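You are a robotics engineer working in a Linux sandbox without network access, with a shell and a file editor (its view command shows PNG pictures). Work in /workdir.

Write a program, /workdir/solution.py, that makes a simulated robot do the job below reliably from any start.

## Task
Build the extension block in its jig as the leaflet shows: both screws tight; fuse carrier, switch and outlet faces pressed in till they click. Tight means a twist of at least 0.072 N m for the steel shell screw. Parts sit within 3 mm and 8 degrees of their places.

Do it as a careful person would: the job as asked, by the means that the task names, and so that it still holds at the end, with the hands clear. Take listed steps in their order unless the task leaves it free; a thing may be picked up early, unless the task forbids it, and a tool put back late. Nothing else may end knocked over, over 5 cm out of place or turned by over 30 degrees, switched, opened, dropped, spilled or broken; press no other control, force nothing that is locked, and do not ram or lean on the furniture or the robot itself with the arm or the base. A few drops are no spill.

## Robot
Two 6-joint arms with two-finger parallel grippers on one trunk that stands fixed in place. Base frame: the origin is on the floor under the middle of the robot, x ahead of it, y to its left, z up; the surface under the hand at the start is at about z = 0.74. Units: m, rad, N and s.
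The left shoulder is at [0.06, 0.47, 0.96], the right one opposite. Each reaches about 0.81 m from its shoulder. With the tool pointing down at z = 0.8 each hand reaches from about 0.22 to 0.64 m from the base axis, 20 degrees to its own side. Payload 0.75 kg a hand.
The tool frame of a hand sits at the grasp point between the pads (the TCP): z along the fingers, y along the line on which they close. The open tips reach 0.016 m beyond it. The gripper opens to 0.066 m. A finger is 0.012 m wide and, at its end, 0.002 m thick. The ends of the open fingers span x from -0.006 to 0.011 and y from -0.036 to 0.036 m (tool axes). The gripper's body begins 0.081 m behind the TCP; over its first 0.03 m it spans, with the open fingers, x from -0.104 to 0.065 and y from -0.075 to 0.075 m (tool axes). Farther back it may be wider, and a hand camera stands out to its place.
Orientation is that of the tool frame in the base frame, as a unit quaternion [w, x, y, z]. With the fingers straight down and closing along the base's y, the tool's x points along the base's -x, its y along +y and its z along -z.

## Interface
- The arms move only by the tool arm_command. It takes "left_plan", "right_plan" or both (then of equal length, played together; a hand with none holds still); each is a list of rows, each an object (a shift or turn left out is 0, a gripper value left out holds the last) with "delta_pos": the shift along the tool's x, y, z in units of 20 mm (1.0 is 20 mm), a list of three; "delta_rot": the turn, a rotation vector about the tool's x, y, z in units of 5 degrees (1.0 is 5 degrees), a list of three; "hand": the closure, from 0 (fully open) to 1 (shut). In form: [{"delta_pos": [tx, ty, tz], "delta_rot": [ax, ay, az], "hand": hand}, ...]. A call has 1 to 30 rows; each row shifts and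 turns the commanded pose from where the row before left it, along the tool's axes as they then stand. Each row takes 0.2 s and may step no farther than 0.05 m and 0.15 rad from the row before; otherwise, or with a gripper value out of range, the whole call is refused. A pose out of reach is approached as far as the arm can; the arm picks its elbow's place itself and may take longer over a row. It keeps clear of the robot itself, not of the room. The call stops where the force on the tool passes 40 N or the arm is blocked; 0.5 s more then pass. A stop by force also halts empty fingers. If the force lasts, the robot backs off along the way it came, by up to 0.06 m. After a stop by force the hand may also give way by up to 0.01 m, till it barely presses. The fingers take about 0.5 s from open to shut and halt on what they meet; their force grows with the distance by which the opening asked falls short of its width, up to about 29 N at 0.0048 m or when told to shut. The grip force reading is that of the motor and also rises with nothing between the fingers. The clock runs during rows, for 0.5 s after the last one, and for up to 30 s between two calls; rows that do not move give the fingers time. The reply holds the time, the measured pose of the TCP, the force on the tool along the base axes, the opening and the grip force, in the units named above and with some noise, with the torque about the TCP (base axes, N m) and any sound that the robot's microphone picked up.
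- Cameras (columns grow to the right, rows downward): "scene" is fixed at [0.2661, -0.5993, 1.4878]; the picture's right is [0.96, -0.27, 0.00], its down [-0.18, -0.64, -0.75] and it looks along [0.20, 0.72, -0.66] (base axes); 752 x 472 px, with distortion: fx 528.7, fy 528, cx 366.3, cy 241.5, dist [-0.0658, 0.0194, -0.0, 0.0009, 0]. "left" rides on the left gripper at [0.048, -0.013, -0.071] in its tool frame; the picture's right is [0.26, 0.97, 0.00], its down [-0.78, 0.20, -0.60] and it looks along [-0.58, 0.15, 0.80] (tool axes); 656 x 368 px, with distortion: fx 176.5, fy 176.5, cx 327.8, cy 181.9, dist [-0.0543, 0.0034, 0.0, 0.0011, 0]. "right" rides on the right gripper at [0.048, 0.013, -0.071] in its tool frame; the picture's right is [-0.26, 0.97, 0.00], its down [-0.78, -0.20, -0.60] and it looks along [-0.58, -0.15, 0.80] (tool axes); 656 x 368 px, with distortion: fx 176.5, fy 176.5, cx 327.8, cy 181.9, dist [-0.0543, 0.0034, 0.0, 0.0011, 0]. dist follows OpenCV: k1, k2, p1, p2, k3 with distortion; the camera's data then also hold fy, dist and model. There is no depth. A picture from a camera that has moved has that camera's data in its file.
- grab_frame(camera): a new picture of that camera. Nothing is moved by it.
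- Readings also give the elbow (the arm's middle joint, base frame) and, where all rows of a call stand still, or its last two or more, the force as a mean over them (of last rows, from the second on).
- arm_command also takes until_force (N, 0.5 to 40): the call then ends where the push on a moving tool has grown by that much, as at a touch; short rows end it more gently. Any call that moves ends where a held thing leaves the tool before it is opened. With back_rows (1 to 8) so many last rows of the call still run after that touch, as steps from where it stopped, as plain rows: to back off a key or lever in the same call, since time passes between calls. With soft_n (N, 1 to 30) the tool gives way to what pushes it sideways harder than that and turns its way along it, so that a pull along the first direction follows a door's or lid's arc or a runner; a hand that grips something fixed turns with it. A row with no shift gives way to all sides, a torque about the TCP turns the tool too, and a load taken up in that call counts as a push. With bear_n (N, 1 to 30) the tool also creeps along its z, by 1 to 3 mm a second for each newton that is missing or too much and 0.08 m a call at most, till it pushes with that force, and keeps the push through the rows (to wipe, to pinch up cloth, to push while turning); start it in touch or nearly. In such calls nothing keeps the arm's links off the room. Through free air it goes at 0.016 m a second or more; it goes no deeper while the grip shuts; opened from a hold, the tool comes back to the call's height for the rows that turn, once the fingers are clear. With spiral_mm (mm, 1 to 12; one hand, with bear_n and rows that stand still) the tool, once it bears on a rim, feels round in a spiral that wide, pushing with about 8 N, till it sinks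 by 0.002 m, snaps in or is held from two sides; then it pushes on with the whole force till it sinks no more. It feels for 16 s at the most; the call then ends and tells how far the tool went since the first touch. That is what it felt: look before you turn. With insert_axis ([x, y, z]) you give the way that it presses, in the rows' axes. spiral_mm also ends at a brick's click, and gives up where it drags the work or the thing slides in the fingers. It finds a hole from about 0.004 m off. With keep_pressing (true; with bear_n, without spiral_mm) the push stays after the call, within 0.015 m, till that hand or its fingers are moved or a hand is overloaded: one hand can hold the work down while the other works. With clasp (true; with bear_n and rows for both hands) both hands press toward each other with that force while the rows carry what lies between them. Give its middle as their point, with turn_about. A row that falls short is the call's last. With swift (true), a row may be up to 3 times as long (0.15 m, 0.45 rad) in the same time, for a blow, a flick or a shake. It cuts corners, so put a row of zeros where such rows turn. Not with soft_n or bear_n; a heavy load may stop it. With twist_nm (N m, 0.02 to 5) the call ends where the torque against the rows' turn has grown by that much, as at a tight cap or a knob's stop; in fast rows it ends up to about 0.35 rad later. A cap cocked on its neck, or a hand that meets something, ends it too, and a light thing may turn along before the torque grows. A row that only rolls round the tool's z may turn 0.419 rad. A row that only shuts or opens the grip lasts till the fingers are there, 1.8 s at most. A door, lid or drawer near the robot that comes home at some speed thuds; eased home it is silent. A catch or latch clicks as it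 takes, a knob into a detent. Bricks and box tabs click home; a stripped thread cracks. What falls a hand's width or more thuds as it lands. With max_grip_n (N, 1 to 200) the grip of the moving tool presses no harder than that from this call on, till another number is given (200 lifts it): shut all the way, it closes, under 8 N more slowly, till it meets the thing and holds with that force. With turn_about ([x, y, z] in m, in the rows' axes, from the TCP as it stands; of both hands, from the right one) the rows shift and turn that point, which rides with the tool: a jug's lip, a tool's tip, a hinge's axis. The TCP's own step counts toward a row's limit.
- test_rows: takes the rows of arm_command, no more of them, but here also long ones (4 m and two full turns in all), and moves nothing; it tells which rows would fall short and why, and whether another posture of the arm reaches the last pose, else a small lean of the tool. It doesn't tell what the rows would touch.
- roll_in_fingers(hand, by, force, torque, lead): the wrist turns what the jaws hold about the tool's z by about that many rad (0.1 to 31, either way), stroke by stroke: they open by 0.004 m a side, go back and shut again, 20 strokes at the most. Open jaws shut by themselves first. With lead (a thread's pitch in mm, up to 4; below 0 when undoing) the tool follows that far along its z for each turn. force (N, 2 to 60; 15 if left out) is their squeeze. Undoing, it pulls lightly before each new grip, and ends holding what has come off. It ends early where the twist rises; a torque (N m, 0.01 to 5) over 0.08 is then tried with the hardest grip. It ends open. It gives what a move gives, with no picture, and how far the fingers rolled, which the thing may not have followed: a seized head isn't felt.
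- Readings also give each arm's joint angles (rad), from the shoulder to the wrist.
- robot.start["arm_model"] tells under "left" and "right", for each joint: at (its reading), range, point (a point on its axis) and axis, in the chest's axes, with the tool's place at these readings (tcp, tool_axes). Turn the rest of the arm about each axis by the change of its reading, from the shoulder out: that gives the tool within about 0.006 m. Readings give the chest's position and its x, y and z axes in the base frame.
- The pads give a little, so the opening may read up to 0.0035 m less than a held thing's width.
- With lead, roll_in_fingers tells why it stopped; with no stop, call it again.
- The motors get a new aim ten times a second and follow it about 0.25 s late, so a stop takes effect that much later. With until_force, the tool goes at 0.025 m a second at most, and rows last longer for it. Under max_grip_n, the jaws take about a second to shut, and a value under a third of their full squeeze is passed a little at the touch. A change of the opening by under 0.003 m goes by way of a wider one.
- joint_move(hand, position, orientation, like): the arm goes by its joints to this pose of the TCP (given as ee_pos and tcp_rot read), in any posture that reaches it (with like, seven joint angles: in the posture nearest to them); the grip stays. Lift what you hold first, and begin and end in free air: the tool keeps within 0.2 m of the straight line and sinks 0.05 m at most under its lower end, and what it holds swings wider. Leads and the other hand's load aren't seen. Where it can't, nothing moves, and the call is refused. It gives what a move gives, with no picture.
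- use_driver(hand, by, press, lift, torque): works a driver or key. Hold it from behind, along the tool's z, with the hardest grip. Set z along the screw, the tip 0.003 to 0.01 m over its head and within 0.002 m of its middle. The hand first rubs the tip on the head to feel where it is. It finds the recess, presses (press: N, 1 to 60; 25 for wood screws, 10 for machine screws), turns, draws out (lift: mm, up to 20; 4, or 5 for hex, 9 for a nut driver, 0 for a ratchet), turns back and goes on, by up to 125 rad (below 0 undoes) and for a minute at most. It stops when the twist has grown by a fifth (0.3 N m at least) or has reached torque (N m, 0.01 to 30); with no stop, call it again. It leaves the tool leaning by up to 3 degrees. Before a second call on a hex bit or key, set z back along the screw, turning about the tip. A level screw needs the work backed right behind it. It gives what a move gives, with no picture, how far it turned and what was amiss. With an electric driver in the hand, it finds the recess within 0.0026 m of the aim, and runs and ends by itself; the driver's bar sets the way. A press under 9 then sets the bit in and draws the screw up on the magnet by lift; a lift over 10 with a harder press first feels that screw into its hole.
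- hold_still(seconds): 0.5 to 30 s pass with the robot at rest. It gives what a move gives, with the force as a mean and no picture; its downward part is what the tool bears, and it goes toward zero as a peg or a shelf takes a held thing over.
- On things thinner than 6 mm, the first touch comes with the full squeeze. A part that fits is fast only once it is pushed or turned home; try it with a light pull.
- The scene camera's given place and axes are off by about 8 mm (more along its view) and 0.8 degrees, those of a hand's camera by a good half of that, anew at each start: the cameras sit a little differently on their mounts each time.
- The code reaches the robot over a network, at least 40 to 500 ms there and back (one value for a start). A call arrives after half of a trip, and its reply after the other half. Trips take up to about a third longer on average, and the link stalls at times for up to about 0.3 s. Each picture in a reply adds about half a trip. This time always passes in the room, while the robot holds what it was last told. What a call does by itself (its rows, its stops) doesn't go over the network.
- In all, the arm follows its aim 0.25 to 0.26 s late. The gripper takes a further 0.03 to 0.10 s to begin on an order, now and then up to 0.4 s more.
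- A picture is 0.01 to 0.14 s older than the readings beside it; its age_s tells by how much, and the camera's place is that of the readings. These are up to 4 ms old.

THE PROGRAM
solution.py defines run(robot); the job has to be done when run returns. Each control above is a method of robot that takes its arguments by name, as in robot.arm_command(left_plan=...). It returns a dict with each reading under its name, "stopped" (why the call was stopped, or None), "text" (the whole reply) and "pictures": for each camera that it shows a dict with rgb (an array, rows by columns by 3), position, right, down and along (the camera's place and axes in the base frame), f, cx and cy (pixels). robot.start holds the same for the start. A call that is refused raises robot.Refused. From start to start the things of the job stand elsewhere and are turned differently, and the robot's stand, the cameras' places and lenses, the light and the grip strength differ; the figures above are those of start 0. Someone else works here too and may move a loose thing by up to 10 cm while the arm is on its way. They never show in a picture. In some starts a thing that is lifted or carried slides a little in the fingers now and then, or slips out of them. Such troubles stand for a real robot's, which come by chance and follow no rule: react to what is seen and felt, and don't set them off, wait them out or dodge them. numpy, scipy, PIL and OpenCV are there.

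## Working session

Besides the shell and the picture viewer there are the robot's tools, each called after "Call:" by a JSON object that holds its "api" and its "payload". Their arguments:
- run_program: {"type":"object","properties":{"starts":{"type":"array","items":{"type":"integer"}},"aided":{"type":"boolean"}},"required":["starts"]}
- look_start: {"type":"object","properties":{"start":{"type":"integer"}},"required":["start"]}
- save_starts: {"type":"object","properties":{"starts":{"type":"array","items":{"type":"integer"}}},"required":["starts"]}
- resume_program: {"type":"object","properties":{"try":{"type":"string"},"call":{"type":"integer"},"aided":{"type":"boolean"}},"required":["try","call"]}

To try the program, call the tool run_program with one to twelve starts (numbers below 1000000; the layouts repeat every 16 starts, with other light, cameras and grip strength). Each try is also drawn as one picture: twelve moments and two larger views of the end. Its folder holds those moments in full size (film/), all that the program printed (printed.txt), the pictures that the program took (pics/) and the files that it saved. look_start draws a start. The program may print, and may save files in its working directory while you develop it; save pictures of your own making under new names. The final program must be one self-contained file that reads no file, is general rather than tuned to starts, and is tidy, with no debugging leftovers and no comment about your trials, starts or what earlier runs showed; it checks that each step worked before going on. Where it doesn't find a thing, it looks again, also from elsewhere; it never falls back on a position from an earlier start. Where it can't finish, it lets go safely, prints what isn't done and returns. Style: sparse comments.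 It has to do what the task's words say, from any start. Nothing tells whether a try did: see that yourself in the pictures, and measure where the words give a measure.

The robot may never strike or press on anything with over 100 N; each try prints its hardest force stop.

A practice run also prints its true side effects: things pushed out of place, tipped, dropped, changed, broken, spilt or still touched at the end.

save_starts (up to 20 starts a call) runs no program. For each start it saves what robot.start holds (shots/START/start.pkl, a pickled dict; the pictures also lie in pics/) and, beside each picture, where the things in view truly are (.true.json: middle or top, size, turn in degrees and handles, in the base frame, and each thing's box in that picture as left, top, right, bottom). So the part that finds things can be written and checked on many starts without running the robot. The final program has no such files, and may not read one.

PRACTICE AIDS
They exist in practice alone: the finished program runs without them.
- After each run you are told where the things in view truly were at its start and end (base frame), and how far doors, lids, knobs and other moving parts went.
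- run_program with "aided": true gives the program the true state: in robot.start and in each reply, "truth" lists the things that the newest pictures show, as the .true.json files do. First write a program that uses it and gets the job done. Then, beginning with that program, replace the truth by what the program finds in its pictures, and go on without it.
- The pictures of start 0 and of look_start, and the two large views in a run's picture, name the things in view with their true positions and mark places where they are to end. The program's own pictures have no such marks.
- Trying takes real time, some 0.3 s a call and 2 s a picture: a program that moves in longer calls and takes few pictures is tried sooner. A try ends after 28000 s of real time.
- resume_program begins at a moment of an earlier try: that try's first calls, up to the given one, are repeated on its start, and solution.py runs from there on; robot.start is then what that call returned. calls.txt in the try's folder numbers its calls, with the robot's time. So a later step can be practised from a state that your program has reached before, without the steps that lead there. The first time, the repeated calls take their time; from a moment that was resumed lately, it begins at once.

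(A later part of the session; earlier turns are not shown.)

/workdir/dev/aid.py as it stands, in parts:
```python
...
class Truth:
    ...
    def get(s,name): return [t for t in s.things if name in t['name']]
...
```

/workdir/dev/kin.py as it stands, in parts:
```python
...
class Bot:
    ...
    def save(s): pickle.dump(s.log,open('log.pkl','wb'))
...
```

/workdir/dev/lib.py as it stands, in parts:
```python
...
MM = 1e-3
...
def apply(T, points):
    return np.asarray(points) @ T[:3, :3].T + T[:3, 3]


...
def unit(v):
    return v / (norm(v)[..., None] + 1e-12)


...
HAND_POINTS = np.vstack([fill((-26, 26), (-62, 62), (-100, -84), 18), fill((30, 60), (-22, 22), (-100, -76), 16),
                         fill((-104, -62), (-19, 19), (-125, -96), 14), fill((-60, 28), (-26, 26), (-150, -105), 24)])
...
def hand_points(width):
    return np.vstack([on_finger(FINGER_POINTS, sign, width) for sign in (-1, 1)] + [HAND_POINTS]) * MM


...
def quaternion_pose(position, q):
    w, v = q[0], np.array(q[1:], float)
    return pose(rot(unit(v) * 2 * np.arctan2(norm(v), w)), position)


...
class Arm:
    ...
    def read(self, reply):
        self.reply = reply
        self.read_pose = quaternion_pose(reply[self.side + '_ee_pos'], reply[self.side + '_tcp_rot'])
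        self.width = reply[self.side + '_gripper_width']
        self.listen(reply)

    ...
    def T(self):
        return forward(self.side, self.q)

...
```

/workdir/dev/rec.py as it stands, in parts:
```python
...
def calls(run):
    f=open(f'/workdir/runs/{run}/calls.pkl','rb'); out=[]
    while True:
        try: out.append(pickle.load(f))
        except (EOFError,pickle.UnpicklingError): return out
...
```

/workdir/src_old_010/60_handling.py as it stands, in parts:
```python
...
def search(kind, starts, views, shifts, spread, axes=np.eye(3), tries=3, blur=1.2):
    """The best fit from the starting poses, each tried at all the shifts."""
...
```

```bash
cd /workdir/runs; for s in 0 5 9 10 11 14; do echo == $s; grep -E "heard" 020_start$s/log.txt | cut -c1-70 | sed -E 's/ +>> arm_command +//; s/ c[0-9]+//' | tr '\n' ' '; echo; done; awk -F'[][ ]' '$2>=385 && $2<=422' 020_start14/log.txt | cut -c1-200
```

```text
== 0
[479 1055s]heard: snap [508 1110s]heard: snap [596 1252s]heard: pop [601 1264s]heard: snap [1071 2505s]heard: snap [1113 2585s]heard: snap [1172 2679s]heard: snap 
== 5
[304 618s]heard: snap [367 738s]heard: snap [875 2061s]heard: snap [909 2114s]heard: snap [971 2241s]heard: snap 
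== 9
[327 712s]heard: snap [367 786s]heard: snap [904 2126s]heard: snap [936 2170s]heard: snap [938 2173s]heard: pop [944 2182s]heard: snap [1005 2288s]heard: snap [1006 2289s]heard: pop [1013 2298s]heard: snap 
== 10
[460 1076s]heard: snap [545 1280s]heard: snap [712 1614s]heard: pop [716 1622s]heard: pop [1305 3358s]heard: snap [1372 3497s]heard: snap [1373 3498s]heard: pop [1380 3510s]heard: snap [1408 3555s]heard: snap [1411 3559s]heard: pop [1426 3591s]heard: snap [1427 3592s]heard: pop [1434 3604s]heard: snap [1498 3732s]heard: snap [1516 3773s]heard: snap 
== 11
[350 728s]heard: snap [384 784s]heard: snap 
== 14
[293 615s]heard: snap [328 683s]heard: snap [413 824s]heard: pop [512 993s]heard: pop [767 1846s]heard: snap [823 1961s]heard: snap 
[386 776s c88]    peck [1.6, 2.0, 11.0, 0.0] -> [1.1, 2.2, 7.7, -0.0] miss [-0.4, 0.2, 0.0, -0.0] -876.1 true z 6 c [1, 2, 8] t 1
[387 779s c88]    peck [1.6, 2.0, 9.0, 0.0] -> [1.3, 2.6, 6.6, 0.2] miss [-0.7, 0.7, -1.9, 0.1] -876.04 true z 5 c [1, 2, 6] t 1
[388 781s c88]    peck [1.6, 2.0, 7.0, 0.0] -> [1.0, 1.3, 5.3, 0.3] miss [-1.1, 0.2, -1.9, 0.3] -876.84 true z 4 c [0, 1, 5] t 1
[395 788s c88]    felt [-0.3 -2.4 -2.1 -2.6 -1.6 -0.4 -0.5]
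[396 790s c88]    landed [1.2, 1.5, -4.9, 0.3] true z -5 c [1, 1, -5] t 0
[397 790s c88]    look 0.72 168 [ 0.1  0.2  0.1 -0.3  0.6 -1.2]
[397 790s c88]   held upper shell 0.62 [-0.3  0.7 -4.7 -0.   0.9 -0.1] err [ 0. -0.  5.] tilt 1/0 yaw -90/-90.0
[397 790s c88]   on rim [1.4, 2.3, -0.1, 0.3] true z -5 c [1, 1, -5] t 0
[398 793s c88]    peck [0.4, 0.3, -4.0, 0.0] -> [-0.7, 0.9, -0.2, -0.1] miss [-1.9, 0.5, -1.9, 0.2] -873.9 true z -5 c [0, 0, -5] t 1
[399 795s c88]    peck [0.4, 0.3, -4.0, 0.0] -> [-0.3, 0.7, -0.2, 0.1] miss [-2.4, 0.8, -1.9, 0.3] -873.64 true z -5 c [-1, 0, -5] t 0
[400 798s c88]    peck [0.5, 0.2, -4.0, 0.1] -> [1.9, 1.0, -0.2, -0.1] miss [-1.4, 1.3, -1.9, 0.2] -873.59 true z -5 c [1, 0, -5] t 0
[401 800s c88]    peck [0.5, 0.2, -4.0, -0.3] -> [0.9, 0.7, 0.1, -0.1] miss [-1.1, 1.6, -1.9, 0.3] -873.6 true z -5 c [0, 0, -5] t 0
[402 803s c88]    peck [0.3, 0.1, -4.0, 0.1] -> [-0.5, 1.2, -0.1, 0.5] miss [-1.7, 2.4, -1.9, 0.5] -871.3 true z -5 c [0, 0, -5] t 0
[403 806s c88]    peck [0.3, 0.1, -4.0, -0.0] -> [0.1, 1.1, -0.2, -0.0] miss [-1.8, 3.1, -1.9, 0.5] -872.25 true z -5 c [0, 1, -5] t 1
[404 808s c88]    peck [0.3, 0.1, -4.0, -0.0] -> [0.2, 0.3, 2.1, 0.1] miss [-2.0, 3.3, -1.9, 0.6] -870.05 true z -5 c [-1, -1, -2] t 1
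[405 811s c88]    peck [2.1, -2.6, 11.0, 0.0] -> [-1.8, -0.5, 7.9, 0.6] miss [-3.1, 1.7, 0.0, 0.5] -870.22 true z -1 c [-2, -2, 3] t 2
[406 813s c88]    peck [2.1, -2.6, 9.0, 0.0] -> [3.3, -1.8, 8.9, 0.2] miss [-2.1, 2.3, -0.1, 0.7] -871.55 true z 2 c [2, -3, 4] t 1
[407 815s c88]    peck [2.1, -2.6, 7.0, 0.0] -> [0.9, -3.0, 6.5, -0.2] miss [-2.9, 2.1, -0.1, 0.5] -871.99 true z 0 c [0, -4, 2] t 1
[409 817s c88]    felt [-0.4 -0.1]
[410 818s c88]    landed [2.7, -1.5, 5.7, -0.2] true z 0 c [2, -3, 1] t 0
[411 818s c88]    look 0.72 171 [-0.1  0.3 -0.  -0.3 -0.3 -0. ]
[411 818s c88]   held upper shell 1.12 [ 0.6 -0.4  5.2 -0.2  0.4  0.4] err [ 0.  1. -1.] tilt 1/0 yaw -91/-90.0
[411 818s c88]   on rim [2.0, -1.9, 0.4, -0.5] true z 0 c [2, -3, 1] t 0
[412 822s c88]    peck [0.7, 0.2, -4.0, 0.0] -> [1.6, 0.5, -0.1, 0.1] miss [-2.3, 2.3, -0.1, 0.6] -872.4 true z -1 c [1, 0, 1] t 1
[413 824s c88]    >> arm_command  heard: pop
[413 824s c88]    peck [0.2, 0.2, -4.0, 0.0] -> [-0.9, 0.2, -2.7, 0.1] miss [-3.1, 2.3, -0.1, 0.7] -871.66 true z -5 c [0, -1, -2] t 1
[414 825s c88]    sink 0 [-0.7, 0.4, -2.9, 0.1] true z -5 c [0, -1, -2] t 1
[415 828s c88]    sink 1 [-0.1, 1.3, -3.6, 0.3] true z -5 c [1, 0, -3] t 1
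[416 830s c88]    sink 2 [0.1, 0.2, -5.6, -0.6] true z -5 c [0, -1, -5] t 0
[416 830s c88] IN upper shell [0.1, 0.2, -5.6, -0.6] true z -5 c [0, -1, -5] t 0
[417 831s c88]    press 2 [-0.1, 0.2, -5.8, -0.6] true z -5 c [0, -1, -5] t 0 False
[418 832s c88]    press 4 [-0.1, 0.3, -5.9, -0.6] true z -5 c [0, -1, -5] t 0 False
[421 837s c88] SEATED upper shell true [ 1. -1. 23.] yaw 0 tilt 0 z [16, 30] False
[422 837s c88]    look 0.73 249 [ 0.5 -0.8 -0.8  7.5 -6.8  5.9]
[422 837s c89] DONE upper shell true [ 1. -1. 23.] yaw 0 tilt 0 z [16, 30] 1.25 0.7 0.61 [-0.   0.1 -0.  -1.2  3.6 -0.2]
[422 837s c89] CHECKPOINT upper shell
[422 837s c89] plan screw 0.0
[422 837s c89] pick screw left cost 0.0 0.0 tilt 0.04 q [-1.008  0.952  0.97   0.     1.219  2.294]
```

```bash
cd /workdir/dev; cat > t3.py <<'EOF'
import re,glob,collections
D=collections.defaultdict(list)
for f in sorted(glob.glob('/workdir/runs/020_*/log.txt'))+['/workdir/runs/019_start9/log.txt']:
    L=open(f).read().split('\n'); kind=None; first=True; s=f.split('/')[3][4:].replace('start','')
    for i,l in enumerate(L):
        if 'SKIPPED' in l: break
        m=re.search(r'\] pick (.*) (left|right) cost.*tilt (\S+)',l)
        if m: kind=m[1]; first=True; tilt=m[3]
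        m=re.search(r'^\[(\d+).*landed \[(.*?)\] true z (\S+) c \[(.*?)\] t (\d+)',l)
        if m and kind!='contact strip':
            h=[x for x in L[i:i+4] if ' held ' in x]; r=[x for x in L[i:i+5] if 'on rim' in x]
            w=re.search(r'(-?[\d.]+) \[',h[0].split(kind)[1])[1] if h else ''
            n=0
            for x in L[i+1:]:
                if 'landed' in x or ' IN ' in x or 'TROUBLE' in x: break
                n+= 'peck' in x and '-4.0' in x.split('->')[0]
            D[kind].append(f"{s}:{m[1]} {'' if first else '*'} tl{float(tilt):.0f} land [{m[2]}] c [{m[4]}] t{m[5]} w{w} rim {re.search(r'on rim (.*?\])',r[0])[1] if r else ''} pecks {n} {x.split(']')[1][:3]}".replace(', ',' ')); first=False
for k,v in D.items(): print(k); print('\n'.join(v))
EOF
python3 t3.py 2>&1 || sed -i "s/re.search(r'on rim (.\*?\\\\\])',r\[0\])\[1\]/r[0].split('on rim')[1].split('true')[0]/" t3.py && python3 t3.py
```

```text
switch
0:476  tl0 land [2.2 0.5 -0.0 0.2] c [2 0 1] t1 w0.91 rim [1.5 0.3 0.8 0.2] pecks 1  IN
10:457  tl8 land [2.6 2.0 0.6 -0.1] c [-1 1 1] t2 w0.9 rim [-0.5 1.9 0.3 -0.1] pecks 1  IN
11:347  tl0 land [1.1 2.9 0.5 -0.0] c [0 3 1] t1 w1.01 rim [-0.1 3.4 0.1 -0.0] pecks 1  IN
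14:290  tl8 land [-0.1 1.4 -0.6 0.1] c [2 2 1] t1 w0.93 rim [0.6 1.6 0.2 0.1] pecks 1  IN
2:386  tl8 land [-0.2 -0.6 -7.1 0.2] c [-1 -1 -5] t1 w0.78 rim [-1.4 -0.7 0.3 0.1] pecks 7    
2:399 * tl8 land [2.1 -2.5 4.9 -0.4] c [0 1 -1] t1 w0.76 rim [-3.5 -0.1 0.6 -0.1] pecks 5  IN
5:300  tl7 land [5.2 -0.5 -1.5 -0.3] c [5 0 1] t0 w0.9 rim [4.9 -0.6 0.0 -0.3] pecks 2  IN
9:324  tl8 land [0.8 2.1 -0.8 -0.4] c [-1 2 1] t0 w1.1 rim [0.1 2.3 -0.8 -0.4] pecks 1  IN
9:589  tl8 land [1.5 2.7 -0.3 0.0] c [-1 3 1] t1 w1.05 rim [0.3 2.5 -0.3 -0.0] pecks 1  IN
fuse carrier
0:505  tl0 land [1.0 1.3 -0.1 0.1] c [1 1 -1] t1 w1.26 rim [0.6 1.1 0.1 0.0] pecks 1  IN
10:521  tl0 land [3.2 1.7 0.4 -0.1] c [1 1 -1] t1 w1.02 rim [7.4 1.2 4.6 0.0] pecks 1    
10:528 * tl0 land [3.2 -1.1 5.3 -0.0] c [-3 -1 0] t2 w1.28 rim [2.2 -0.5 0.6 0.2] pecks 11  IN
11:380  tl7 land [2.5 2.2 -0.0 -0.1] c [1 4 0] t1 w1.42 rim [0.1 2.1 0.4 0.0] pecks 2  IN
14:324  tl8 land [1.5 1.0 0.0 -0.1] c [0 1 -1] t0 w1.52 rim [0.7 0.9 0.1 -0.1] pecks 2  IN
5:363  tl15 land [3.4 1.5 -0.8 -0.0] c [4 2 0] t1 w1.44 rim [3.6 1.2 -0.2 0.1] pecks 2  IN
9:364  tl8 land [-0.8 1.9 0.9 -0.1] c [-1 2 -1] t0 w1.43 rim [-0.1 1.9 -0.4 -0.0] pecks 1  IN
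9:628  tl8 land [2.1 1.5 1.1 -0.0] c [3 2 0] t1 w1.31 rim [3.6 1.7 -0.1 0.1] pecks 1  IN
cord sleeve
0:558  tl0 land [-3.6 0.1 0.9 0.3] c [-4 1 1] t1 w0.9 rim [-3.9 -0.2 0.4 0.3] pecks 2  IN
10:592  tl2 land [-1.8 -0.1 0.8 -0.1] c [-4 0 1] t3 w0.99 rim [-1.6 -0.9 0.3 -0.3] pecks 4  IN
11:464  tl0 land [-2.3 0.4 0.2 -0.1] c [-3 1 0] t2 w0.78 rim [-1.8 0.8 -0.1 -0.1] pecks 1  IN
14:357  tl0 land [-1.6 -0.3 0.2 -0.2] c [-3 -1 1] t1 w1.0 rim [-2.5 -0.3 0.3 -0.0] pecks 1  IN
5:396  tl15 land [-2.9 0.3 -5.8 -0.2] c [-4 2 1] t0 w1.08 rim [-4.7 0.9 -0.4 -0.1] pecks 3  IN
9:395  tl0 land [-1.9 1.0 1.0 0.0] c [-3 2 1] t1 w0.76 rim [-2.8 0.5 -0.3 -0.1] pecks 1  IN
9:661  tl0 land [-5.0 1.7 0.7 0.1] c [-6 3 1] t1 w0.76 rim [-6.4 1.3 -0.3 0.1] pecks 2  IN
upper shell
0:593  tl0 land [0.8 0.0 -1.8 -0.3] c [-1 1 -2] t1 w0.68 rim [0.4 0.3 0.1 0.0] pecks 9    
0:610 * tl0 land [2.7 -2.3 3.7 0.0] c [2 -1 1] t1 w0.91 rim [2.3 -2.8 1.6 -0.6] pecks 12    
0:632 * tl0 land [1.8 3.1 0.7 -0.2] c [2 4 1] t1 w0.94 rim [2.0 3.3 0.5 -0.2] pecks 1  IN
10:639  tl0 land [1.7 3.0 1.2 0.2] c [2 1 1] t1 w0.96 rim [1.9 2.9 0.6 0.1] pecks 1  IN
14:396  tl0 land [1.2 1.5 -4.9 0.3] c [1 1 -5] t0 w0.62 rim [1.4 2.3 -0.1 0.3] pecks 7    
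14:410 * tl0 land [2.7 -1.5 5.7 -0.2] c [2 -3 1] t0 w1.12 rim [2.0 -1.9 0.4 -0.5] pecks 2  IN
5:432  tl0 land [1.5 2.0 0.2 -0.0] c [2 1 1] t1 w0.96 rim [2.0 3.1 0.0 -0.0] pecks 1  IN
9:430  tl0 land [1.4 2.1 1.1 0.0] c [2 2 1] t1 w1.1 rim [1.5 3.4 0.2 -0.0] pecks 1  IN
9:701  tl0 land [-1.5 -1.4 -5.5 0.2] c [-1 0 -5] t0 w rim  pecks 0  IN
screw
0:668  tl15 land [1.1 5.2 -1.9 0.0] c [3 6 0] t1 w0.34 rim [-0.6 2.5 0.1 0.0] pecks 6  IN
0:706  tl0 land [-1.0 4.5 0.1 -0.0] c [0 5 0] t1 w0.44 rim [-0.4 4.4 0.1 0.0] pecks 9  IN
10:672  tl0 land [1.1 4.3 0.6 -0.1] c [1 3 0] t2 w0.28 rim [4.8 3.8 0.0 -0.1] pecks 9    
10:691 * tl0 land [-0.1 -4.6 -1.0 0.1] c [-6 -6 0] t15 w0.35 rim [-0.6 -5.0 0.2 0.2] pecks 8  IN
10:837  tl15 land [0.7 4.3 1.5 0.1] c [1 2 0] t1 w0.4 rim [2.7 2.6 0.3 0.0] pecks 9    
10:855 * tl15 land [0.5 -4.7 0.1 0.2] c [-2 -5 0] t4 w rim  pecks 0  TR
14:447  tl0 land [0.4 3.8 -2.0 -0.1] c [1 3 0] t0 w0.3 rim [0.5 3.6 0.4 0.3] pecks 1  IN
14:486  tl0 land [-1.5 4.4 -0.9 0.1] c [-2 3 0] t2 w0.57 rim [-2.1 5.5 0.0 0.2] pecks 1  IN
5:461  tl0 land [0.5 3.9 -0.3 -0.4] c [1 3 0] t2 w0.51 rim [1.8 3.3 -0.5 -0.3] pecks 1  IN
5:496  tl15 land [-1.1 3.4 -0.3 0.1] c [0 1 0] t1 w0.42 rim [1.0 3.4 -0.3 0.2] pecks 9    
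5:514 * tl15 land [-0.1 -4.8 -0.2 -0.1] c [1 -5 0] t9 w0.64 rim [1.0 -4.8 -0.3 0.0] pecks 10  IN
9:462  tl37 land [0.7 1.2 -0.2 -0.4] c [2 3 0] t2 w0.33 rim [-0.3 2.9 -0.0 -0.5] pecks 3  IN
9:546  tl36 land [-0.5 4.6 -1.3 -0.1] c [-2 5 0] t3 w0.48 rim [-2.0 4.0 0.1 -0.4] pecks 1  IN
9:728  tl37 land [-0.5 3.9 0.6 -0.2] c [1 3 0] t3 w0.38 rim [-0.2 3.5 0.1 -0.1] pecks 2  IN
outlet face
0:1067  tl0 land [1.0 2.4 0.8 0.1] c [2 2 0] t0 w1.2 rim [1.2 2.1 0.1 0.1] pecks 2  IN
0:1110  tl7 land [2.1 2.7 1.0 -0.0] c [2 2 0] t1 w1.1 rim [1.5 2.6 0.1 -0.1] pecks 1  IN
0:1163  tl0 land [2.9 3.6 0.4 -0.2] c [4 4 0] t1 w1.44 rim [2.0 3.3 0.5 -0.5] pecks 8  IN
14:825  tl0 land [1.7 0.9 -4.7 0.1] c [-1 1 -6] t0 w1.03 rim [2.3 0.8 0.7 -0.1] pecks 9    
14:842 * tl0 land [1.6 -0.7 0.4 0.4] c [-1 -1 -6] t0 w1.07 rim [2.6 1.1 0.7 0.1] pecks 4    
14:854 * tl0 land [3.1 2.1 0.9 0.1] c [-1 1 -6] t1 w1.09 rim [2.5 1.3 1.1 -0.0] pecks 10  TR
5:870  tl0 land [0.6 2.4 -0.4 0.2] c [0 4 0] t1 w1.39 rim [1.3 2.5 -0.0 0.4] pecks 3  IN
5:904  tl0 land [1.1 2.0 -0.7 0.1] c [0 3 0] t0 w1.23 rim [1.1 2.1 -0.3 -0.1] pecks 3  IN
5:965  tl0 land [2.4 2.4 -0.1 -0.1] c [2 2 0] t0 w1.5 rim [2.7 1.4 -0.4 -0.1] pecks 4  IN
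9:900  tl0 land [2.0 1.8 0.6 0.0] c [1 2 0] t0 w1.41 rim [1.4 2.2 0.0 -0.4] pecks 2  IN
9:932  tl0 land [1.4 1.9 0.3 0.2] c [-1 2 0] t0 w1.22 rim [0.2 2.2 0.2 0.3] pecks 2  IN
9:980  tl8 land [3.5 3.5 -0.3 -0.2] c [4 3 0] t0 w1.36 rim [2.3 3.5 -0.0 -0.1] pecks 9    
9:999 * tl8 land [3.8 -1.9 -0.1 -0.6] c [5 -2 0] t1 w1.33 rim [3.9 -1.7 0.2 -0.7] pecks 3  IN
switch
0:476  tl0 land [2.2 0.5 -0.0 0.2] c [2 0 1] t1 w0.91 rim [1.5 0.3 0.8 0.2] pecks 1  IN
10:457  tl8 land [2.6 2.0 0.6 -0.1] c [-1 1 1] t2 w0.9 rim [-0.5 1.9 0.3 -0.1] pecks 1  IN
11:347  tl0 land [1.1 2.9 0.5 -0.0] c [0 3 1] t1 w1.01 rim [-0.1 3.4 0.1 -0.0] pecks 1  IN
14:290  tl8 land [-0.1 1.4 -0.6 0.1] c [2 2 1] t1 w0.93 rim [0.6 1.6 0.2 0.1] pecks 1  IN
2:386  tl8 land [-0.2 -0.6 -7.1 0.2] c [-1 -1 -5] t1 w0.78 rim [-1.4 -0.7 0.3 0.1] pecks 7    
2:399 * tl8 land [2.1 -2.5 4.9 -0.4] c [0 1 -1] t1 w0.76 rim [-3.5 -0.1 0.6 -0.1] pecks 5  IN
5:300  tl7 land [5.2 -0.5 -1.5 -0.3] c [5 0 1] t0 w0.9 rim [4.9 -0.6 0.0 -0.3] pecks 2  IN
9:324  tl8 land [0.8 2.1 -0.8 -0.4] c [-1 2 1] t0 w1.1 rim [0.1 2.3 -0.8 -0.4] pecks 1  IN
9:589  tl8 land [1.5 2.7 -0.3 0.0] c [-1 3 1] t1 w1.05 rim [0.3 2.5 -0.3 -0.0] pecks 1  IN
fuse carrier
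0:505  tl0 land [1.0 1.3 -0.1 0.1] c [1 1 -1] t1 w1.26 rim [0.6 1.1 0.1 0.0] pecks 1  IN
10:521  tl0 land [3.2 1.7 0.4 -0.1] c [1 1 -1] t1 w1.02 rim [7.4 1.2 4.6 0.0] pecks 1    
10:528 * tl0 land [3.2 -1.1 5.3 -0.0] c [-3 -1 0] t2 w1.28 rim [2.2 -0.5 0.6 0.2] pecks 11  IN
11:380  tl7 land [2.5 2.2 -0.0 -0.1] c [1 4 0] t1 w1.42 rim [0.1 2.1 0.4 0.0] pecks 2  IN
14:324  tl8 land [1.5 1.0 0.0 -0.1] c [0 1 -1] t0 w1.52 rim [0.7 0.9 0.1 -0.1] pecks 2  IN
5:363  tl15 land [3.4 1.5 -0.8 -0.0] c [4 2 0] t1 w1.44 rim [3.6 1.2 -0.2 0.1] pecks 2  IN
9:364  tl8 land [-0.8 1.9 0.9 -0.1] c [-1 2 -1] t0 w1.43 rim [-0.1 1.9 -0.4 -0.0] pecks 1  IN
9:628  tl8 land [2.1 1.5 1.1 -0.0] c [3 2 0] t1 w1.31 rim [3.6 1.7 -0.1 0.1] pecks 1  IN
cord sleeve
0:558  tl0 land [-3.6 0.1 0.9 0.3] c [-4 1 1] t1 w0.9 rim [-3.9 -0.2 0.4 0.3] pecks 2  IN
10:592  tl2 land [-1.8 -0.1 0.8 -0.1] c [-4 0 1] t3 w0.99 rim [-1.6 -0.9 0.3 -0.3] pecks 4  IN
11:464  tl0 land [-2.3 0.4 0.2 -0.1] c [-3 1 0] t2 w0.78 rim [-1.8 0.8 -0.1 -0.1] pecks 1  IN
14:357  tl0 land [-1.6 -0.3 0.2 -0.2] c [-3 -1 1] t1 w1.0 rim [-2.5 -0.3 0.3 -0.0] pecks 1  IN
5:396  tl15 land [-2.9 0.3 -5.8 -0.2] c [-4 2 1] t0 w1.08 rim [-4.7 0.9 -0.4 -0.1] pecks 3  IN
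9:395  tl0 land [-1.9 1.0 1.0 0.0] c [-3 2 1] t1 w0.76 rim [-2.8 0.5 -0.3 -0.1] pecks 1  IN
9:661  tl0 land [-5.0 1.7 0.7 0.1] c [-6 3 1] t1 w0.76 rim [-6.4 1.3 -0.3 0.1] pecks 2  IN
upper shell
0:593  tl0 land [0.8 0.0 -1.8 -0.3] c [-1 1 -2] t1 w0.68 rim [0.4 0.3 0.1 0.0] pecks 9    
0:610 * tl0 land [2.7 -2.3 3.7 0.0] c [2 -1 1] t1 w0.91 rim [2.3 -2.8 1.6 -0.6] pecks 12    
0:632 * tl0 land [1.8 3.1 0.7 -0.2] c [2 4 1] t1 w0.94 rim [2.0 3.3 0.5 -0.2] pecks 1  IN
10:639  tl0 land [1.7 3.0 1.2 0.2] c [2 1 1] t1 w0.96 rim [1.9 2.9 0.6 0.1] pecks 1  IN
14:396  tl0 land [1.2 1.5 -4.9 0.3] c [1 1 -5] t0 w0.62 rim [1.4 2.3 -0.1 0.3] pecks 7    
14:410 * tl0 land [2.7 -1.5 5.7 -0.2] c [2 -3 1] t0 w1.12 rim [2.0 -1.9 0.4 -0.5] pecks 2  IN
5:432  tl0 land [1.5 2.0 0.2 -0.0] c [2 1 1] t1 w0.96 rim [2.0 3.1 0.0 -0.0] pecks 1  IN
9:430  tl0 land [1.4 2.1 1.1 0.0] c [2 2 1] t1 w1.1 rim [1.5 3.4 0.2 -0.0] pecks 1  IN
9:701  tl0 land [-1.5 -1.4 -5.5 0.2] c [-1 0 -5] t0 w rim  pecks 0  IN
screw
0:668  tl15 land [1.1 5.2 -1.9 0.0] c [3 6 0] t1 w0.34 rim [-0.6 2.5 0.1 0.0] pecks 6  IN
0:706  tl0 land [-1.0 4.5 0.1 -0.0] c [0 5 0] t1 w0.44 rim [-0.4 4.4 0.1 0.0] pecks 9  IN
10:672  tl0 land [1.1 4.3 0.6 -0.1] c [1 3 0] t2 w0.28 rim [4.8 3.8 0.0 -0.1] pecks 9    
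10:691 * tl0 land [-0.1 -4.6 -1.0 0.1] c [-6 -6 0] t15 w0.35 rim [-0.6 -5.0 0.2 0.2] pecks 8  IN
10:837  tl15 land [0.7 4.3 1.5 0.1] c [1 2 0] t1 w0.4 rim [2.7 2.6 0.3 0.0] pecks 9    
10:855 * tl15 land [0.5 -4.7 0.1 0.2] c [-2 -5 0] t4 w rim  pecks 0  TR
14:447  tl0 land [0.4 3.8 -2.0 -0.1] c [1 3 0] t0 w0.3 rim [0.5 3.6 0.4 0.3] pecks 1  IN
14:486  tl0 land [-1.5 4.4 -0.9 0.1] c [-2 3 0] t2 w0.57 rim [-2.1 5.5 0.0 0.2] pecks 1  IN
5:461  tl0 land [0.5 3.9 -0.3 -0.4] c [1 3 0] t2 w0.51 rim [1.8 3.3 -0.5 -0.3] pecks 1  IN
5:496  tl15 land [-1.1 3.4 -0.3 0.1] c [0 1 0] t1 w0.42 rim [1.0 3.4 -0.3 0.2] pecks 9    
5:514 * tl15 land [-0.1 -4.8 -0.2 -0.1] c [1 -5 0] t9 w0.64 rim [1.0 -4.8 -0.3 0.0] pecks 10  IN
9:462  tl37 land [0.7 1.2 -0.2 -0.4] c [2 3 0] t2 w0.33 rim [-0.3 2.9 -0.0 -0.5] pecks 3  IN
9:546  tl36 land [-0.5 4.6 -1.3 -0.1] c [-2 5 0] t3 w0.48 rim [-2.0 4.0 0.1 -0.4] pecks 1  IN
9:728  tl37 land [-0.5 3.9 0.6 -0.2] c [1 3 0] t3 w0.38 rim [-0.2 3.5 0.1 -0.1] pecks 2  IN
outlet face
0:1067  tl0 land [1.0 2.4 0.8 0.1] c [2 2 0] t0 w1.2 rim [1.2 2.1 0.1 0.1] pecks 2  IN
0:1110  tl7 land [2.1 2.7 1.0 -0.0] c [2 2 0] t1 w1.1 rim [1.5 2.6 0.1 -0.1] pecks 1  IN
0:1163  tl0 land [2.9 3.6 0.4 -0.2] c [4 4 0] t1 w1.44 rim [2.0 3.3 0.5 -0.5] pecks 8  IN
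14:825  tl0 land [1.7 0.9 -4.7 0.1] c [-1 1 -6] t0 w1.03 rim [2.3 0.8 0.7 -0.1] pecks 9    
14:842 * tl0 land [1.6 -0.7 0.4 0.4] c [-1 -1 -6] t0 w1.07 rim [2.6 1.1 0.7 0.1] pecks 4    
14:854 * tl0 land [3.1 2.1 0.9 0.1] c [-1 1 -6] t1 w1.09 rim [2.5 1.3 1.1 -0.0] pecks 10  TR
5:870  tl0 land [0.6 2.4 -0.4 0.2] c [0 4 0] t1 w1.39 rim [1.3 2.5 -0.0 0.4] pecks 3  IN
5:904  tl0 land [1.1 2.0 -0.7 0.1] c [0 3 0] t0 w1.23 rim [1.1 2.1 -0.3 -0.1] pecks 3  IN
5:965  tl0 land [2.4 2.4 -0.1 -0.1] c [2 2 0] t0 w1.5 rim [2.7 1.4 -0.4 -0.1] pecks 4  IN
9:900  tl0 land [2.0 1.8 0.6 0.0] c [1 2 0] t0 w1.41 rim [1.4 2.2 0.0 -0.4] pecks 2  IN
9:932  tl0 land [1.4 1.9 0.3 0.2] c [-1 2 0] t0 w1.22 rim [0.2 2.2 0.2 0.3] pecks 2  IN
9:980  tl8 land [3.5 3.5 -0.3 -0.2] c [4 3 0] t0 w1.36 rim [2.3 3.5 -0.0 -0.1] pecks 9    
9:999 * tl8 land [3.8 -1.9 -0.1 -0.6] c [5 -2 0] t1 w1.33 rim [3.9 -1.7 0.2 -0.7] pecks 3  IN
```

```bash
cd /workdir/runs; L() { awk -F'[][ ]' -v a=$2 -v b=$3 '$2>=a && $2<=b' 020_start$1/log.txt | grep -v "stops so far: [0-9], the hardest at 40 N$" | sed -E 's/ [0-9]+s c[0-9]+\]/]/; s/, / /g' | cut -c1-170; }; L 3 100 116; echo; L 3 269 302
```

```text
[101]    look 0.79 80 [ 1.2 -0.5 -0.1 -1.6  0.5  2.1]
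[104]    look 0.62 696 [ 1.8 -0.1  0.9 -0.1  4.5 -0.1]
[104]   find outlet face (1.31 0.59 0.86) err [ 1.  0. -0.] tilt 0/0 yaw 52/-128.0
[104] pick fuse carrier right cost 4.0 2.8 tilt 52.97 q [ 1.123  0.782  1.819 -1.503  0.834 -0.764]
[110]    look 0.6 676 [ 0.8 -0.2  0.6  6.5  3.4  2.6]
[110]   refit fuse carrier 1.51 0.61 0.88 [ -0.4  -1.1   0.2   0.1  -2.4 -25.8] err [ 1. -0.  0.] tilt 91/90 yaw 97/-92.0
[113]    >> arm_command stopped in row 6 (right hand): the force on the tool passed its limit at 40 N (the readings are from after the stop); the commanded pose is now th
[114]    >> arm_command stopped in row 15 (right hand): the force on the tool passed its limit at 40 N (the readings are from after the stop); the commanded pose is now t
[114]   at [ -0.3   7.2  17.8 -15.1 -39.4  21.6]
[115]   width 0.1 [  0.9   8.7  18.4   0.8 -46.   11.9]
[115] TROUBLE the fuse carrier is not held as it should be

[269]    look 0.61 601 [-1.1  0.4 -0.7 -0.9 -2.3  0.8]
[269] review switch 0.47 err [ 1.  1. -1.] tilt 90/90 yaw -61/-156.0
[269] CHECKPOINT near
[269] plan contact strip 0.77
[269] pick contact strip left cost 0.77 0.5 tilt 14.97 q [-0.649  0.599  1.711 -0.323  0.695  1.146]
[274]    look 0.59 576 [-0.6 -0.2 -0.8 -0.6 -2.5  1.1]
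[274]   refit contact strip 1.0 0.42 0.65 [ 0.1 -0.6 -0.  -0.2 -3.   1.9] err [ 0. -1.  1.] tilt 0/0 yaw 90/-90.0
[277]   at [-0.2  1.1 -0.2 -3.1  1.6  1.6]
[278]   width 2.9 [-1.1 -0.3 -0.3 -7.7  2.  -7.2]
[283]    look 0.49 350 [ 0.1  0.6 -0.1 -0.  -2.4  4.6]
[283]   held contact strip 0.83 [-0.8  0.5  0.1  0.2  2.4  0. ] err [-0.  1.  1.] tilt 3/1 yaw 90/-90.0
[283] CHECKPOINT carried
[285]    peck [2.5 0.0 11.0 0.0] -> [2.5 0.2 8.8 -0.2] miss [-0.0 0.2 0.0 -0.2] -865.1 true z 6 c [2 1 7] t 2
[286]    peck [2.5 0.0 9.0 0.0] -> [4.4 2.6 3.0 -0.2] miss [1.5 2.3 -3.2 -0.4] -865.7 true z 1 c [4 3 1] t 1
[287]    peck [2.5 0.0 7.0 0.0] -> [0.6 -2.1 8.0 0.2] miss [0.2 0.8 -3.2 -0.2] -865.42 true z 6 c [0 -3 7] t 2
[293]    felt [-2.1 -1.6 -1.2 -0.5 -0.8  0. ]
[294]    landed [-1.0 -3.2 0.9 0.3] true z -0 c [-1 -5 0] t 1
[296]    edge [1.1 -5.6 -4.8 0.4] true z -6 c [1 -7 -6] t 1
[296] IN contact strip [1.1 -5.6 -4.8 0.4] true z -6 c [1 -7 -6] t 1
[297]    press 2 [1.2 -5.7 -5.4 0.4] true z -6 c [1 -7 -7] t 1 False
[298]    press 4 [-0.3 -6.6 -5.6 0.2] true z -6 c [0 -8 -7] t 0 False
[301] SEATED contact strip true [-38.  20.  12.] yaw 0 tilt 27 z [2 21] False
[302]    look 0.48 408 [-0.4  0.6 -0.   0.  -4.6  0.1]
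[302] DONE contact strip true [-38.  20.  12.] yaw 0 tilt 27 z [2 21] 0.09 0.21 -0.35 [ 1.3  0.8  0.1 -2.3  3.7  1.6]
```

```bash
cd /workdir; cat src/30_room.py; sed -n 1,156p src/10_shapes.py | grep -n -A22 "^BOARD\|^FLOOR" | head -70; cd dev; python3 - <<'EOF'
from rec import *
C=calls('020_start3')
for n in range(111,116):
    r=C[n][2]; print(n,C[n][0],len(C[n][1].get('right_plan',[])),r['right_ee_pos'],r['right_ft_force'],r['right_torque'],r['right_joint angles'],r['text'].split('chest axes')[-1].split('\n')[1:])
EOF
```

```text
# ---------------------------------------------------------------- what the arms must keep clear of

def finger_points():
    points = []
    for back in (0, 3, 7, 12, 18, 26, 36, 48, 62, 78):
        slope = min(back, 72)
        points += list(fill((-1.3 - .36 * slope, 8.3 + .26 * slope), (.1 * slope, min(2.4 + .44 * slope, 26)),
                            (16 - back, 16 - back), 5 + back / 4))
    return np.array(points)


FINGER_POINTS = finger_points()
HAND_POINTS = np.vstack([fill((-26, 26), (-62, 62), (-100, -84), 18), fill((30, 60), (-22, 22), (-100, -76), 16),
                         fill((-104, -62), (-19, 19), (-125, -96), 14), fill((-60, 28), (-26, 26), (-150, -105), 24)])


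@functools.lru_cache(200)
def hand_points(width):
    return np.vstack([on_finger(FINGER_POINTS, sign, width) for sign in (-1, 1)] + [HAND_POINTS]) * MM


def block(frame, x, y, z, radius=0, name=''):
    """A box given by its ranges in the frame (mm), grown by the radius."""
    low, high = np.array([x, y, z], float).T
    return Record(T=frame @ pose(p=(low + high) / 2 * MM), half=(high - low) / 2 * MM, radius=radius * MM, name=name)


def around(frame, points, name=''):
    return block(frame, *zip(points.min(0), points.max(0)), name=name)


def driver(frame, x, y):
    return [block(frame, (x, x), (y, y), (122, 196), 17, 'driver'), block(frame, (x, x), (y, y), (58, 120), 4, 'driver'),
            around(frame, box(x, y, 30, 30, 0, 58), 'driver')]


STAND = block(np.eye(4), (-300, 175), (-700, 700), (0, 860), name='stand')
TALL = ('bench', 'leaflet', 'driver', 'stand')


class Obstacles:
    def __init__(self, blocks):
        self.blocks, self.nearby = blocks, {}
        self.R = np.hstack([b.T[:3, :3] for b in blocks]).astype(np.float32)
        self.origin = np.hstack([b.T[:3, 3] @ b.T[:3, :3] for b in blocks]).astype(np.float32)
        self.half = np.hstack([b.half for b in blocks]).astype(np.float32)
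        self.radius = np.array([b.radius for b in blocks], np.float32)

    def near(self, point, reach):
        key = tuple((point / .04).round())
        if key not in self.nearby:
            close = self.distances(np.array([key]) * .04)[0] < reach
            self.nearby[key] = Obstacles([b for b, keep in zip(self.blocks, close) if keep or b.name in TALL])
        return self.nearby[key]

    def distances(self, points):
        """From each point to each block; below zero inside."""
        d = (np.abs(points.astype(np.float32) @ self.R - self.origin) - self.half).reshape(len(points), -1, 3)
        outside = np.maximum(d, 0)
        inside = np.minimum(np.maximum(np.maximum(d[..., 0], d[..., 1]), d[..., 2]), 0)
        return np.sqrt(np.einsum('nbk,nbk->nb', outside, outside)) + inside - self.radius

    def arm_clearance(self, side, q, points):
        T, elbow, wrist, _ = chain(side, q)
        links = np.vstack([np.linspace(elbow, wrist, 13), np.linspace(wrist, wrist + .06 * T[:3, 2], 4)])
        return min(self.distances(apply(T, points)).min(), self.distances(links).min() - .033)

    def hide(self, eye, points):
        """Whether a block stands between the eye and each point."""
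        steps = np.linspace(.12, .9, 14)[:, None, None]
        between = (points + (eye - points) * steps).reshape(-1, 3)
        return (self.distances(between).min(1) < 0).reshape(len(steps), -1).any(0)


111:FLOOR, RIM, LID = 2.6, 16, 30
112-SCREW_X, FACE_X, FUSE_X, SWITCH_X, SLEEVE_X, STRIP_X, STRIP_Y = (-100, 79), (-71, -37, -3), 28, 56, 97, -37, 9.5
113-MAT, BOARD = (0, -45, 526, 240), (0, -45, 536, 250)
114-FREE_MIDDLE = 0, -107
115-LABEL = box(-205.5, -155, 95, 14, 0, 0)
116:BOARD_THICKNESS = 12
117-BENCH_FRONT, BENCH_END = -280, -303
118-STOPS = [box(s * 115.5, 0, 10, 28, 0, 6) for s in (-1, 1)] + [box(0, s * 33.5, 100, 10, 0, 6) for s in (-1, 1)]
119-FIXTURES = ([box(187, -33, 30, 26, 0, 6), box(172, -100, 56, 22, 0, 12), box(237, -107, 30, 30, 0, 58)]
120-            + [box(-205 + x, y, 10, 16, 0, 6) for x in (-40, 40) for y in (0, 40)])
121-LOWER_SOLIDS = ([slab(220, 56, 6, 0, RIM)]
122-                + [wall for x in SCREW_X for wall in walls(x, 4.8, 4.8, 2.6, FLOOR, 26.6)]
123-                + walls(FUSE_X, 12.5, 28.5, 2.7, FLOOR, 9.7) + walls(SWITCH_X, 20.5, 26.5, 2.7, FLOOR, 9.7)
124-                + walls(SLEEVE_X, 14.5, 18.6, 2.6, FLOOR, 7.1)
125-                + [box(STRIP_X + x, a * STRIP_Y + b * 2.5, 4.7, 2.4, FLOOR, 9.2) for x in (-44, -16, 16, 44)
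126-                   for a in (-1, 1) for b in (-1, 1)]
127-                + [box(STRIP_X + b * 49.7, a * STRIP_Y, 2.4, 6, FLOOR, 9.2) for a in (-1, 1) for b in (-1, 1)]
128-                + [box(a * 94, b * 23.3, 8, 2.4, FLOOR, 20) for a in (-1, 1) for b in (-1, 1)])
129-LOWER_CUTS = [slab(214, 50, 3, FLOOR, RIM), box(108.5, 0, 3, 13, 12, RIM)]
130-UPPER_CUTS = ([slab(214, 50, 3, 0, 11.4), box(FUSE_X, 0, 13.4, 29.4, 11, 14), box(SWITCH_X, 0, 21.4, 27.6, 11, 14)]
131-              + [box(x, 0, 26, 34, 11, 14) for x in FACE_X] + [lathe((2.5, 11), (2.5, 14), x=x) for x in SCREW_X])
132-LOWER = Shape(LOWER_SOLIDS, LOWER_CUTS, step=2.5, polar=True)
133-CLOSED = Shape([slab(220, 56, 6, 0, RIM + 13.8)], [cut + RIM * Z for cut in UPPER_CUTS], step=2)
134-LEAN = rot(-X * 30 * DEG)
135-LEAFLET = Shape([box(0, 1.5, 420, 3, 0, 297) @ LEAN.T], step=8)
136-MAT_SHAPE = Shape([box(*MAT, -.01, 0)], step=5, channel='green', polar=True)
137-
138-# A finger in the tool's axes, from its pad's plane outward; the lines are its outline as the hand's camera sees it.
111 arm_command 4 [0.3965, -0.1171, 0.7666] [-3.6, -6.3, 5.5] [-0.07, 0.02, -0.07] [1.127, 0.756, 0.0, 1.817, -1.445, 0.878, -0.846] []
112 arm_command 2 [0.3977, -0.113, 0.7691] [-9.6, -14.5, 23.0] [0.01, 3.24, 1.46] [1.131, 0.759, 0.0, 1.812, -1.468, 0.885, -0.841] []
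113 arm_command 8 [0.3975, -0.1119, 0.7702] [0.3, -0.1, 1.0] [0.09, 0.44, 0.12] [1.134, 0.761, 0.0, 1.81, -1.473, 0.89, -0.845] ['stops so far: 1, the hardest at 40 N', 'stopped in row 6 (right hand): the force on the tool passed its limit at 40 N (the readings are from after the stop); the commanded pose is now the measured one']
114 arm_command 17 [0.3976, -0.1097, 0.7728] [-0.4, -0.5, -0.1] [0.05, 0.43, 0.06] [1.141, 0.764, 0.0, 1.805, -1.482, 0.911, -0.831] ['stops so far: 2, the hardest at 40 N', 'stopped in row 15 (right hand): the force on the tool passed its limit at 40 N (the readings are from after the stop); the commanded pose is now the measured one']
115 arm_command 5 [0.3988, -0.1082, 0.7734] [-3.8, -8.0, 9.2] [0.08, 0.86, 0.43] [1.141, 0.766, 0.0, 1.798, -1.485, 0.913, -0.815] ['stops so far: 2, the hardest at 40 N']
```

```bash
cd /workdir/dev; python3 - <<'EOF'
from lib import *
from rec import *
np.set_printoptions(precision=3,suppress=True)
C=calls('020_start3')
for n in (111,112,115):
    r=C[n][2]; T=quaternion_pose(r['right_ee_pos'],r['right_tcp_rot']); F=np.array(r['right_ft_force']); tq=np.array(r['right_torque'])
    p=np.cross(F,tq)/(F@F); print(n,T[2,:3]); 
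    print([ (T[:3,:3].T@(p+unit(F)*l)*1e3).round(0).tolist() for l in (-.02,0,.02,.04)], [round(T[2,3]+(p+unit(F)*l)[2],3) for l in (-.02,0,.02,.04)])
P=apply(T,hand_points(.04)); k=P[:,2].argsort()[:3]; print(P[k],hand_points(.04)[k]); P=apply(T,HAND_POINTS*MM); k=P[:,2].argsort()[:3]; print(P[k],HAND_POINTS[k])
EOF
ls ../runs/020_start3/film | head -20; sed -n 1,60p ../src/50_survey.py
```

```text
111 [ 0.801  0.098 -0.591]
[[-7.0, -8.0, 20.0], [-3.0, 7.0, 8.0], [1.0, 22.0, -5.0], [5.0, 37.0, -17.0]] [np.float64(0.748), np.float64(0.76), np.float64(0.772), np.float64(0.785)]
112 [ 0.811  0.1   -0.576]
[[-104.0, -30.0, -60.0], [-96.0, -18.0, -74.0], [-87.0, -6.0, -87.0], [-79.0, 6.0, -101.0]] [np.float64(0.716), np.float64(0.732), np.float64(0.748), np.float64(0.764)]
115 [ 0.831  0.087 -0.55 ]
[[-59.0, -27.0, -38.0], [-51.0, -13.0, -50.0], [-43.0, 1.0, -62.0], [-35.0, 14.0, -74.0]] [np.float64(0.743), np.float64(0.757), np.float64(0.772), np.float64(0.786)]
[[ 0.262 -0.087  0.738]
 [ 0.262 -0.1    0.739]
 [ 0.261 -0.113  0.74 ]] [[-0.104 -0.019 -0.096]
 [-0.104 -0.006 -0.096]
 [-0.104  0.006 -0.096]]
[[ 0.262 -0.087  0.738]
 [ 0.262 -0.1    0.739]
 [ 0.261 -0.113  0.74 ]] [[-104.     -19.     -96.   ]
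 [-104.      -6.333  -96.   ]
 [-104.       6.333  -96.   ]]
00_0s.png
01_59s.png
02_224s.png
03_365s.png
04_563s.png
05_867s.png
06_1355s.png
07_1668s.png
08_2052s.png
09_2522s.png
10_3487s.png
11_3890s.png
# ---------------------------------------------------------------- finding the board, calibrating, looking around

USUAL_JIG = at(550, 20, 752, -90 * DEG)
AREA = ((-320, 320), (-285, 190))
DOUBT = np.r_[np.tile([.025] * 3 + [.06] * 3 + [.0006] * 3 + [.004] * 3, 2), .1, .1, .002, .1]


def find_mat(view):
    """The jig's pose from one picture, without more than a rough idea of where it stands."""
    cell = 8
    xs, ys = np.arange(-520, 521, cell), np.arange(-380, 301, cell)
    ground = np.stack([*np.meshgrid(xs, ys), np.zeros((len(ys), len(xs)))], -1) * MM
    fits = []
    for yaw in np.arange(-12, 13, 4) * DEG:
        frame = USUAL_JIG @ at(yaw=yaw)
        points = apply(frame, ground)
        green = np.where(sample(view.channel('green'), view.project(points)) > .06, 1., -1.) * view.sees(points)
        inner, outer = (cv2.boxFilter(green, -1, ((MAT[2] + rim) // cell | 1, (MAT[3] + rim) // cell | 1), normalize=False)
                        for rim in (0, 80))
        score = (3 * inner - 2 * outer) - 1e3 * (norm(ground - [0, MAT[1] * MM, 0]) > .2)
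        row, column = np.unravel_index(score.argmax(), score.shape)
        fits.append((score.max(), frame @ at(xs[column], ys[row] - MAT[1])))
    results = []
    for _, T in sorted(fits, key=lambda f: -f[0])[:3]:
        results.append(fit([MAT_SHAPE], T, [view], (25, 25, 15, 4, 4, 4), (24, 18, 12, 8, 5, 3)))
    return max(results, key=lambda r: r.score)


class Survey:
    """Keeps the arms calibrated against the board and plans where to look from."""

    def __init__(self, robot):
        self.arms = {side: Arm(robot, side) for side in SHOULDER}
        self.jig = self.home = USUAL_JIG
        self.views, self.solution = [], np.zeros(len(DOUBT))
        self.leaflet, self.leaflet_doubt = at(20, 110, -6), 110

    def furniture(self, sunk=0):
        home, jig, half = self.home, self.jig, 212 + self.leaflet_doubt
        return ([STAND, block(home, (-900, 900), (-300, 500), (-100, -BOARD_THICKNESS - sunk), name='bench'),
                 block(home @ self.leaflet, (-half, half), (0, 195), (-6, 0), name='leaflet'),
                 block(home @ self.leaflet @ pose(LEAN), (-half, half), (0, 30), (0, 300), name='leaflet'),
                 block(home @ pose(LEAN, (0, .105, -.006)), (360, 800), (0, 30), (0, 300), name='leaflet'),
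                 block(home @ pose(LEAN, (0, .1, -.006)), (-770, -330), (0, 30), (0, 300), name='leaflet'),
                 block(home, (312, 850), (-170, 80), (-12, 0), name='neighbour'),
                 block(home, (350, 850), (-170, 80), (0, 40), name='neighbour'),
                 block(home, (-770, -330), (-150, 50), (-12, 0), name='neighbour'),
                 block(home, (-770, -348), (-150, 50), (0, 42), name='neighbour'),
                 around(jig, box(*BOARD, -20, -sunk), 'board')]
                + driver(home, 334, 24) + driver(jig, 237, -107)
                + [around(jig, solid, 'fixture') for solid in STOPS + FIXTURES[:2]])

    def obstacles(self):
        return Obstacles(self.furniture() + [block(self.jig, (-300, 330), (-280, 130), (0, 35))])

    def nearest_arm(self, point):
        return min(self.arms.values(), key=lambda arm: norm(point - SHOULDER[arm.side]))

    def park(self, but=None, margin=.02):
        for arm in self.arms.values():
```

```bash
cd /workdir/dev; python3 - <<'EOF'
from PIL import Image
a=Image.open('/workdir/runs/020_start3/film/02_224s.png').convert('RGB'); b=Image.open('/workdir/runs/020_start3/film/03_365s.png').convert('RGB'); print(a.size)
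w,h=a.size; im=Image.new('RGB',(2*w,h)); im.paste(a,(0,0)); im.paste(b,(w,0)); im.thumbnail((1500,700)); im.save('/workdir/v/a.png')
EOF
```

```text
(640, 400)
```

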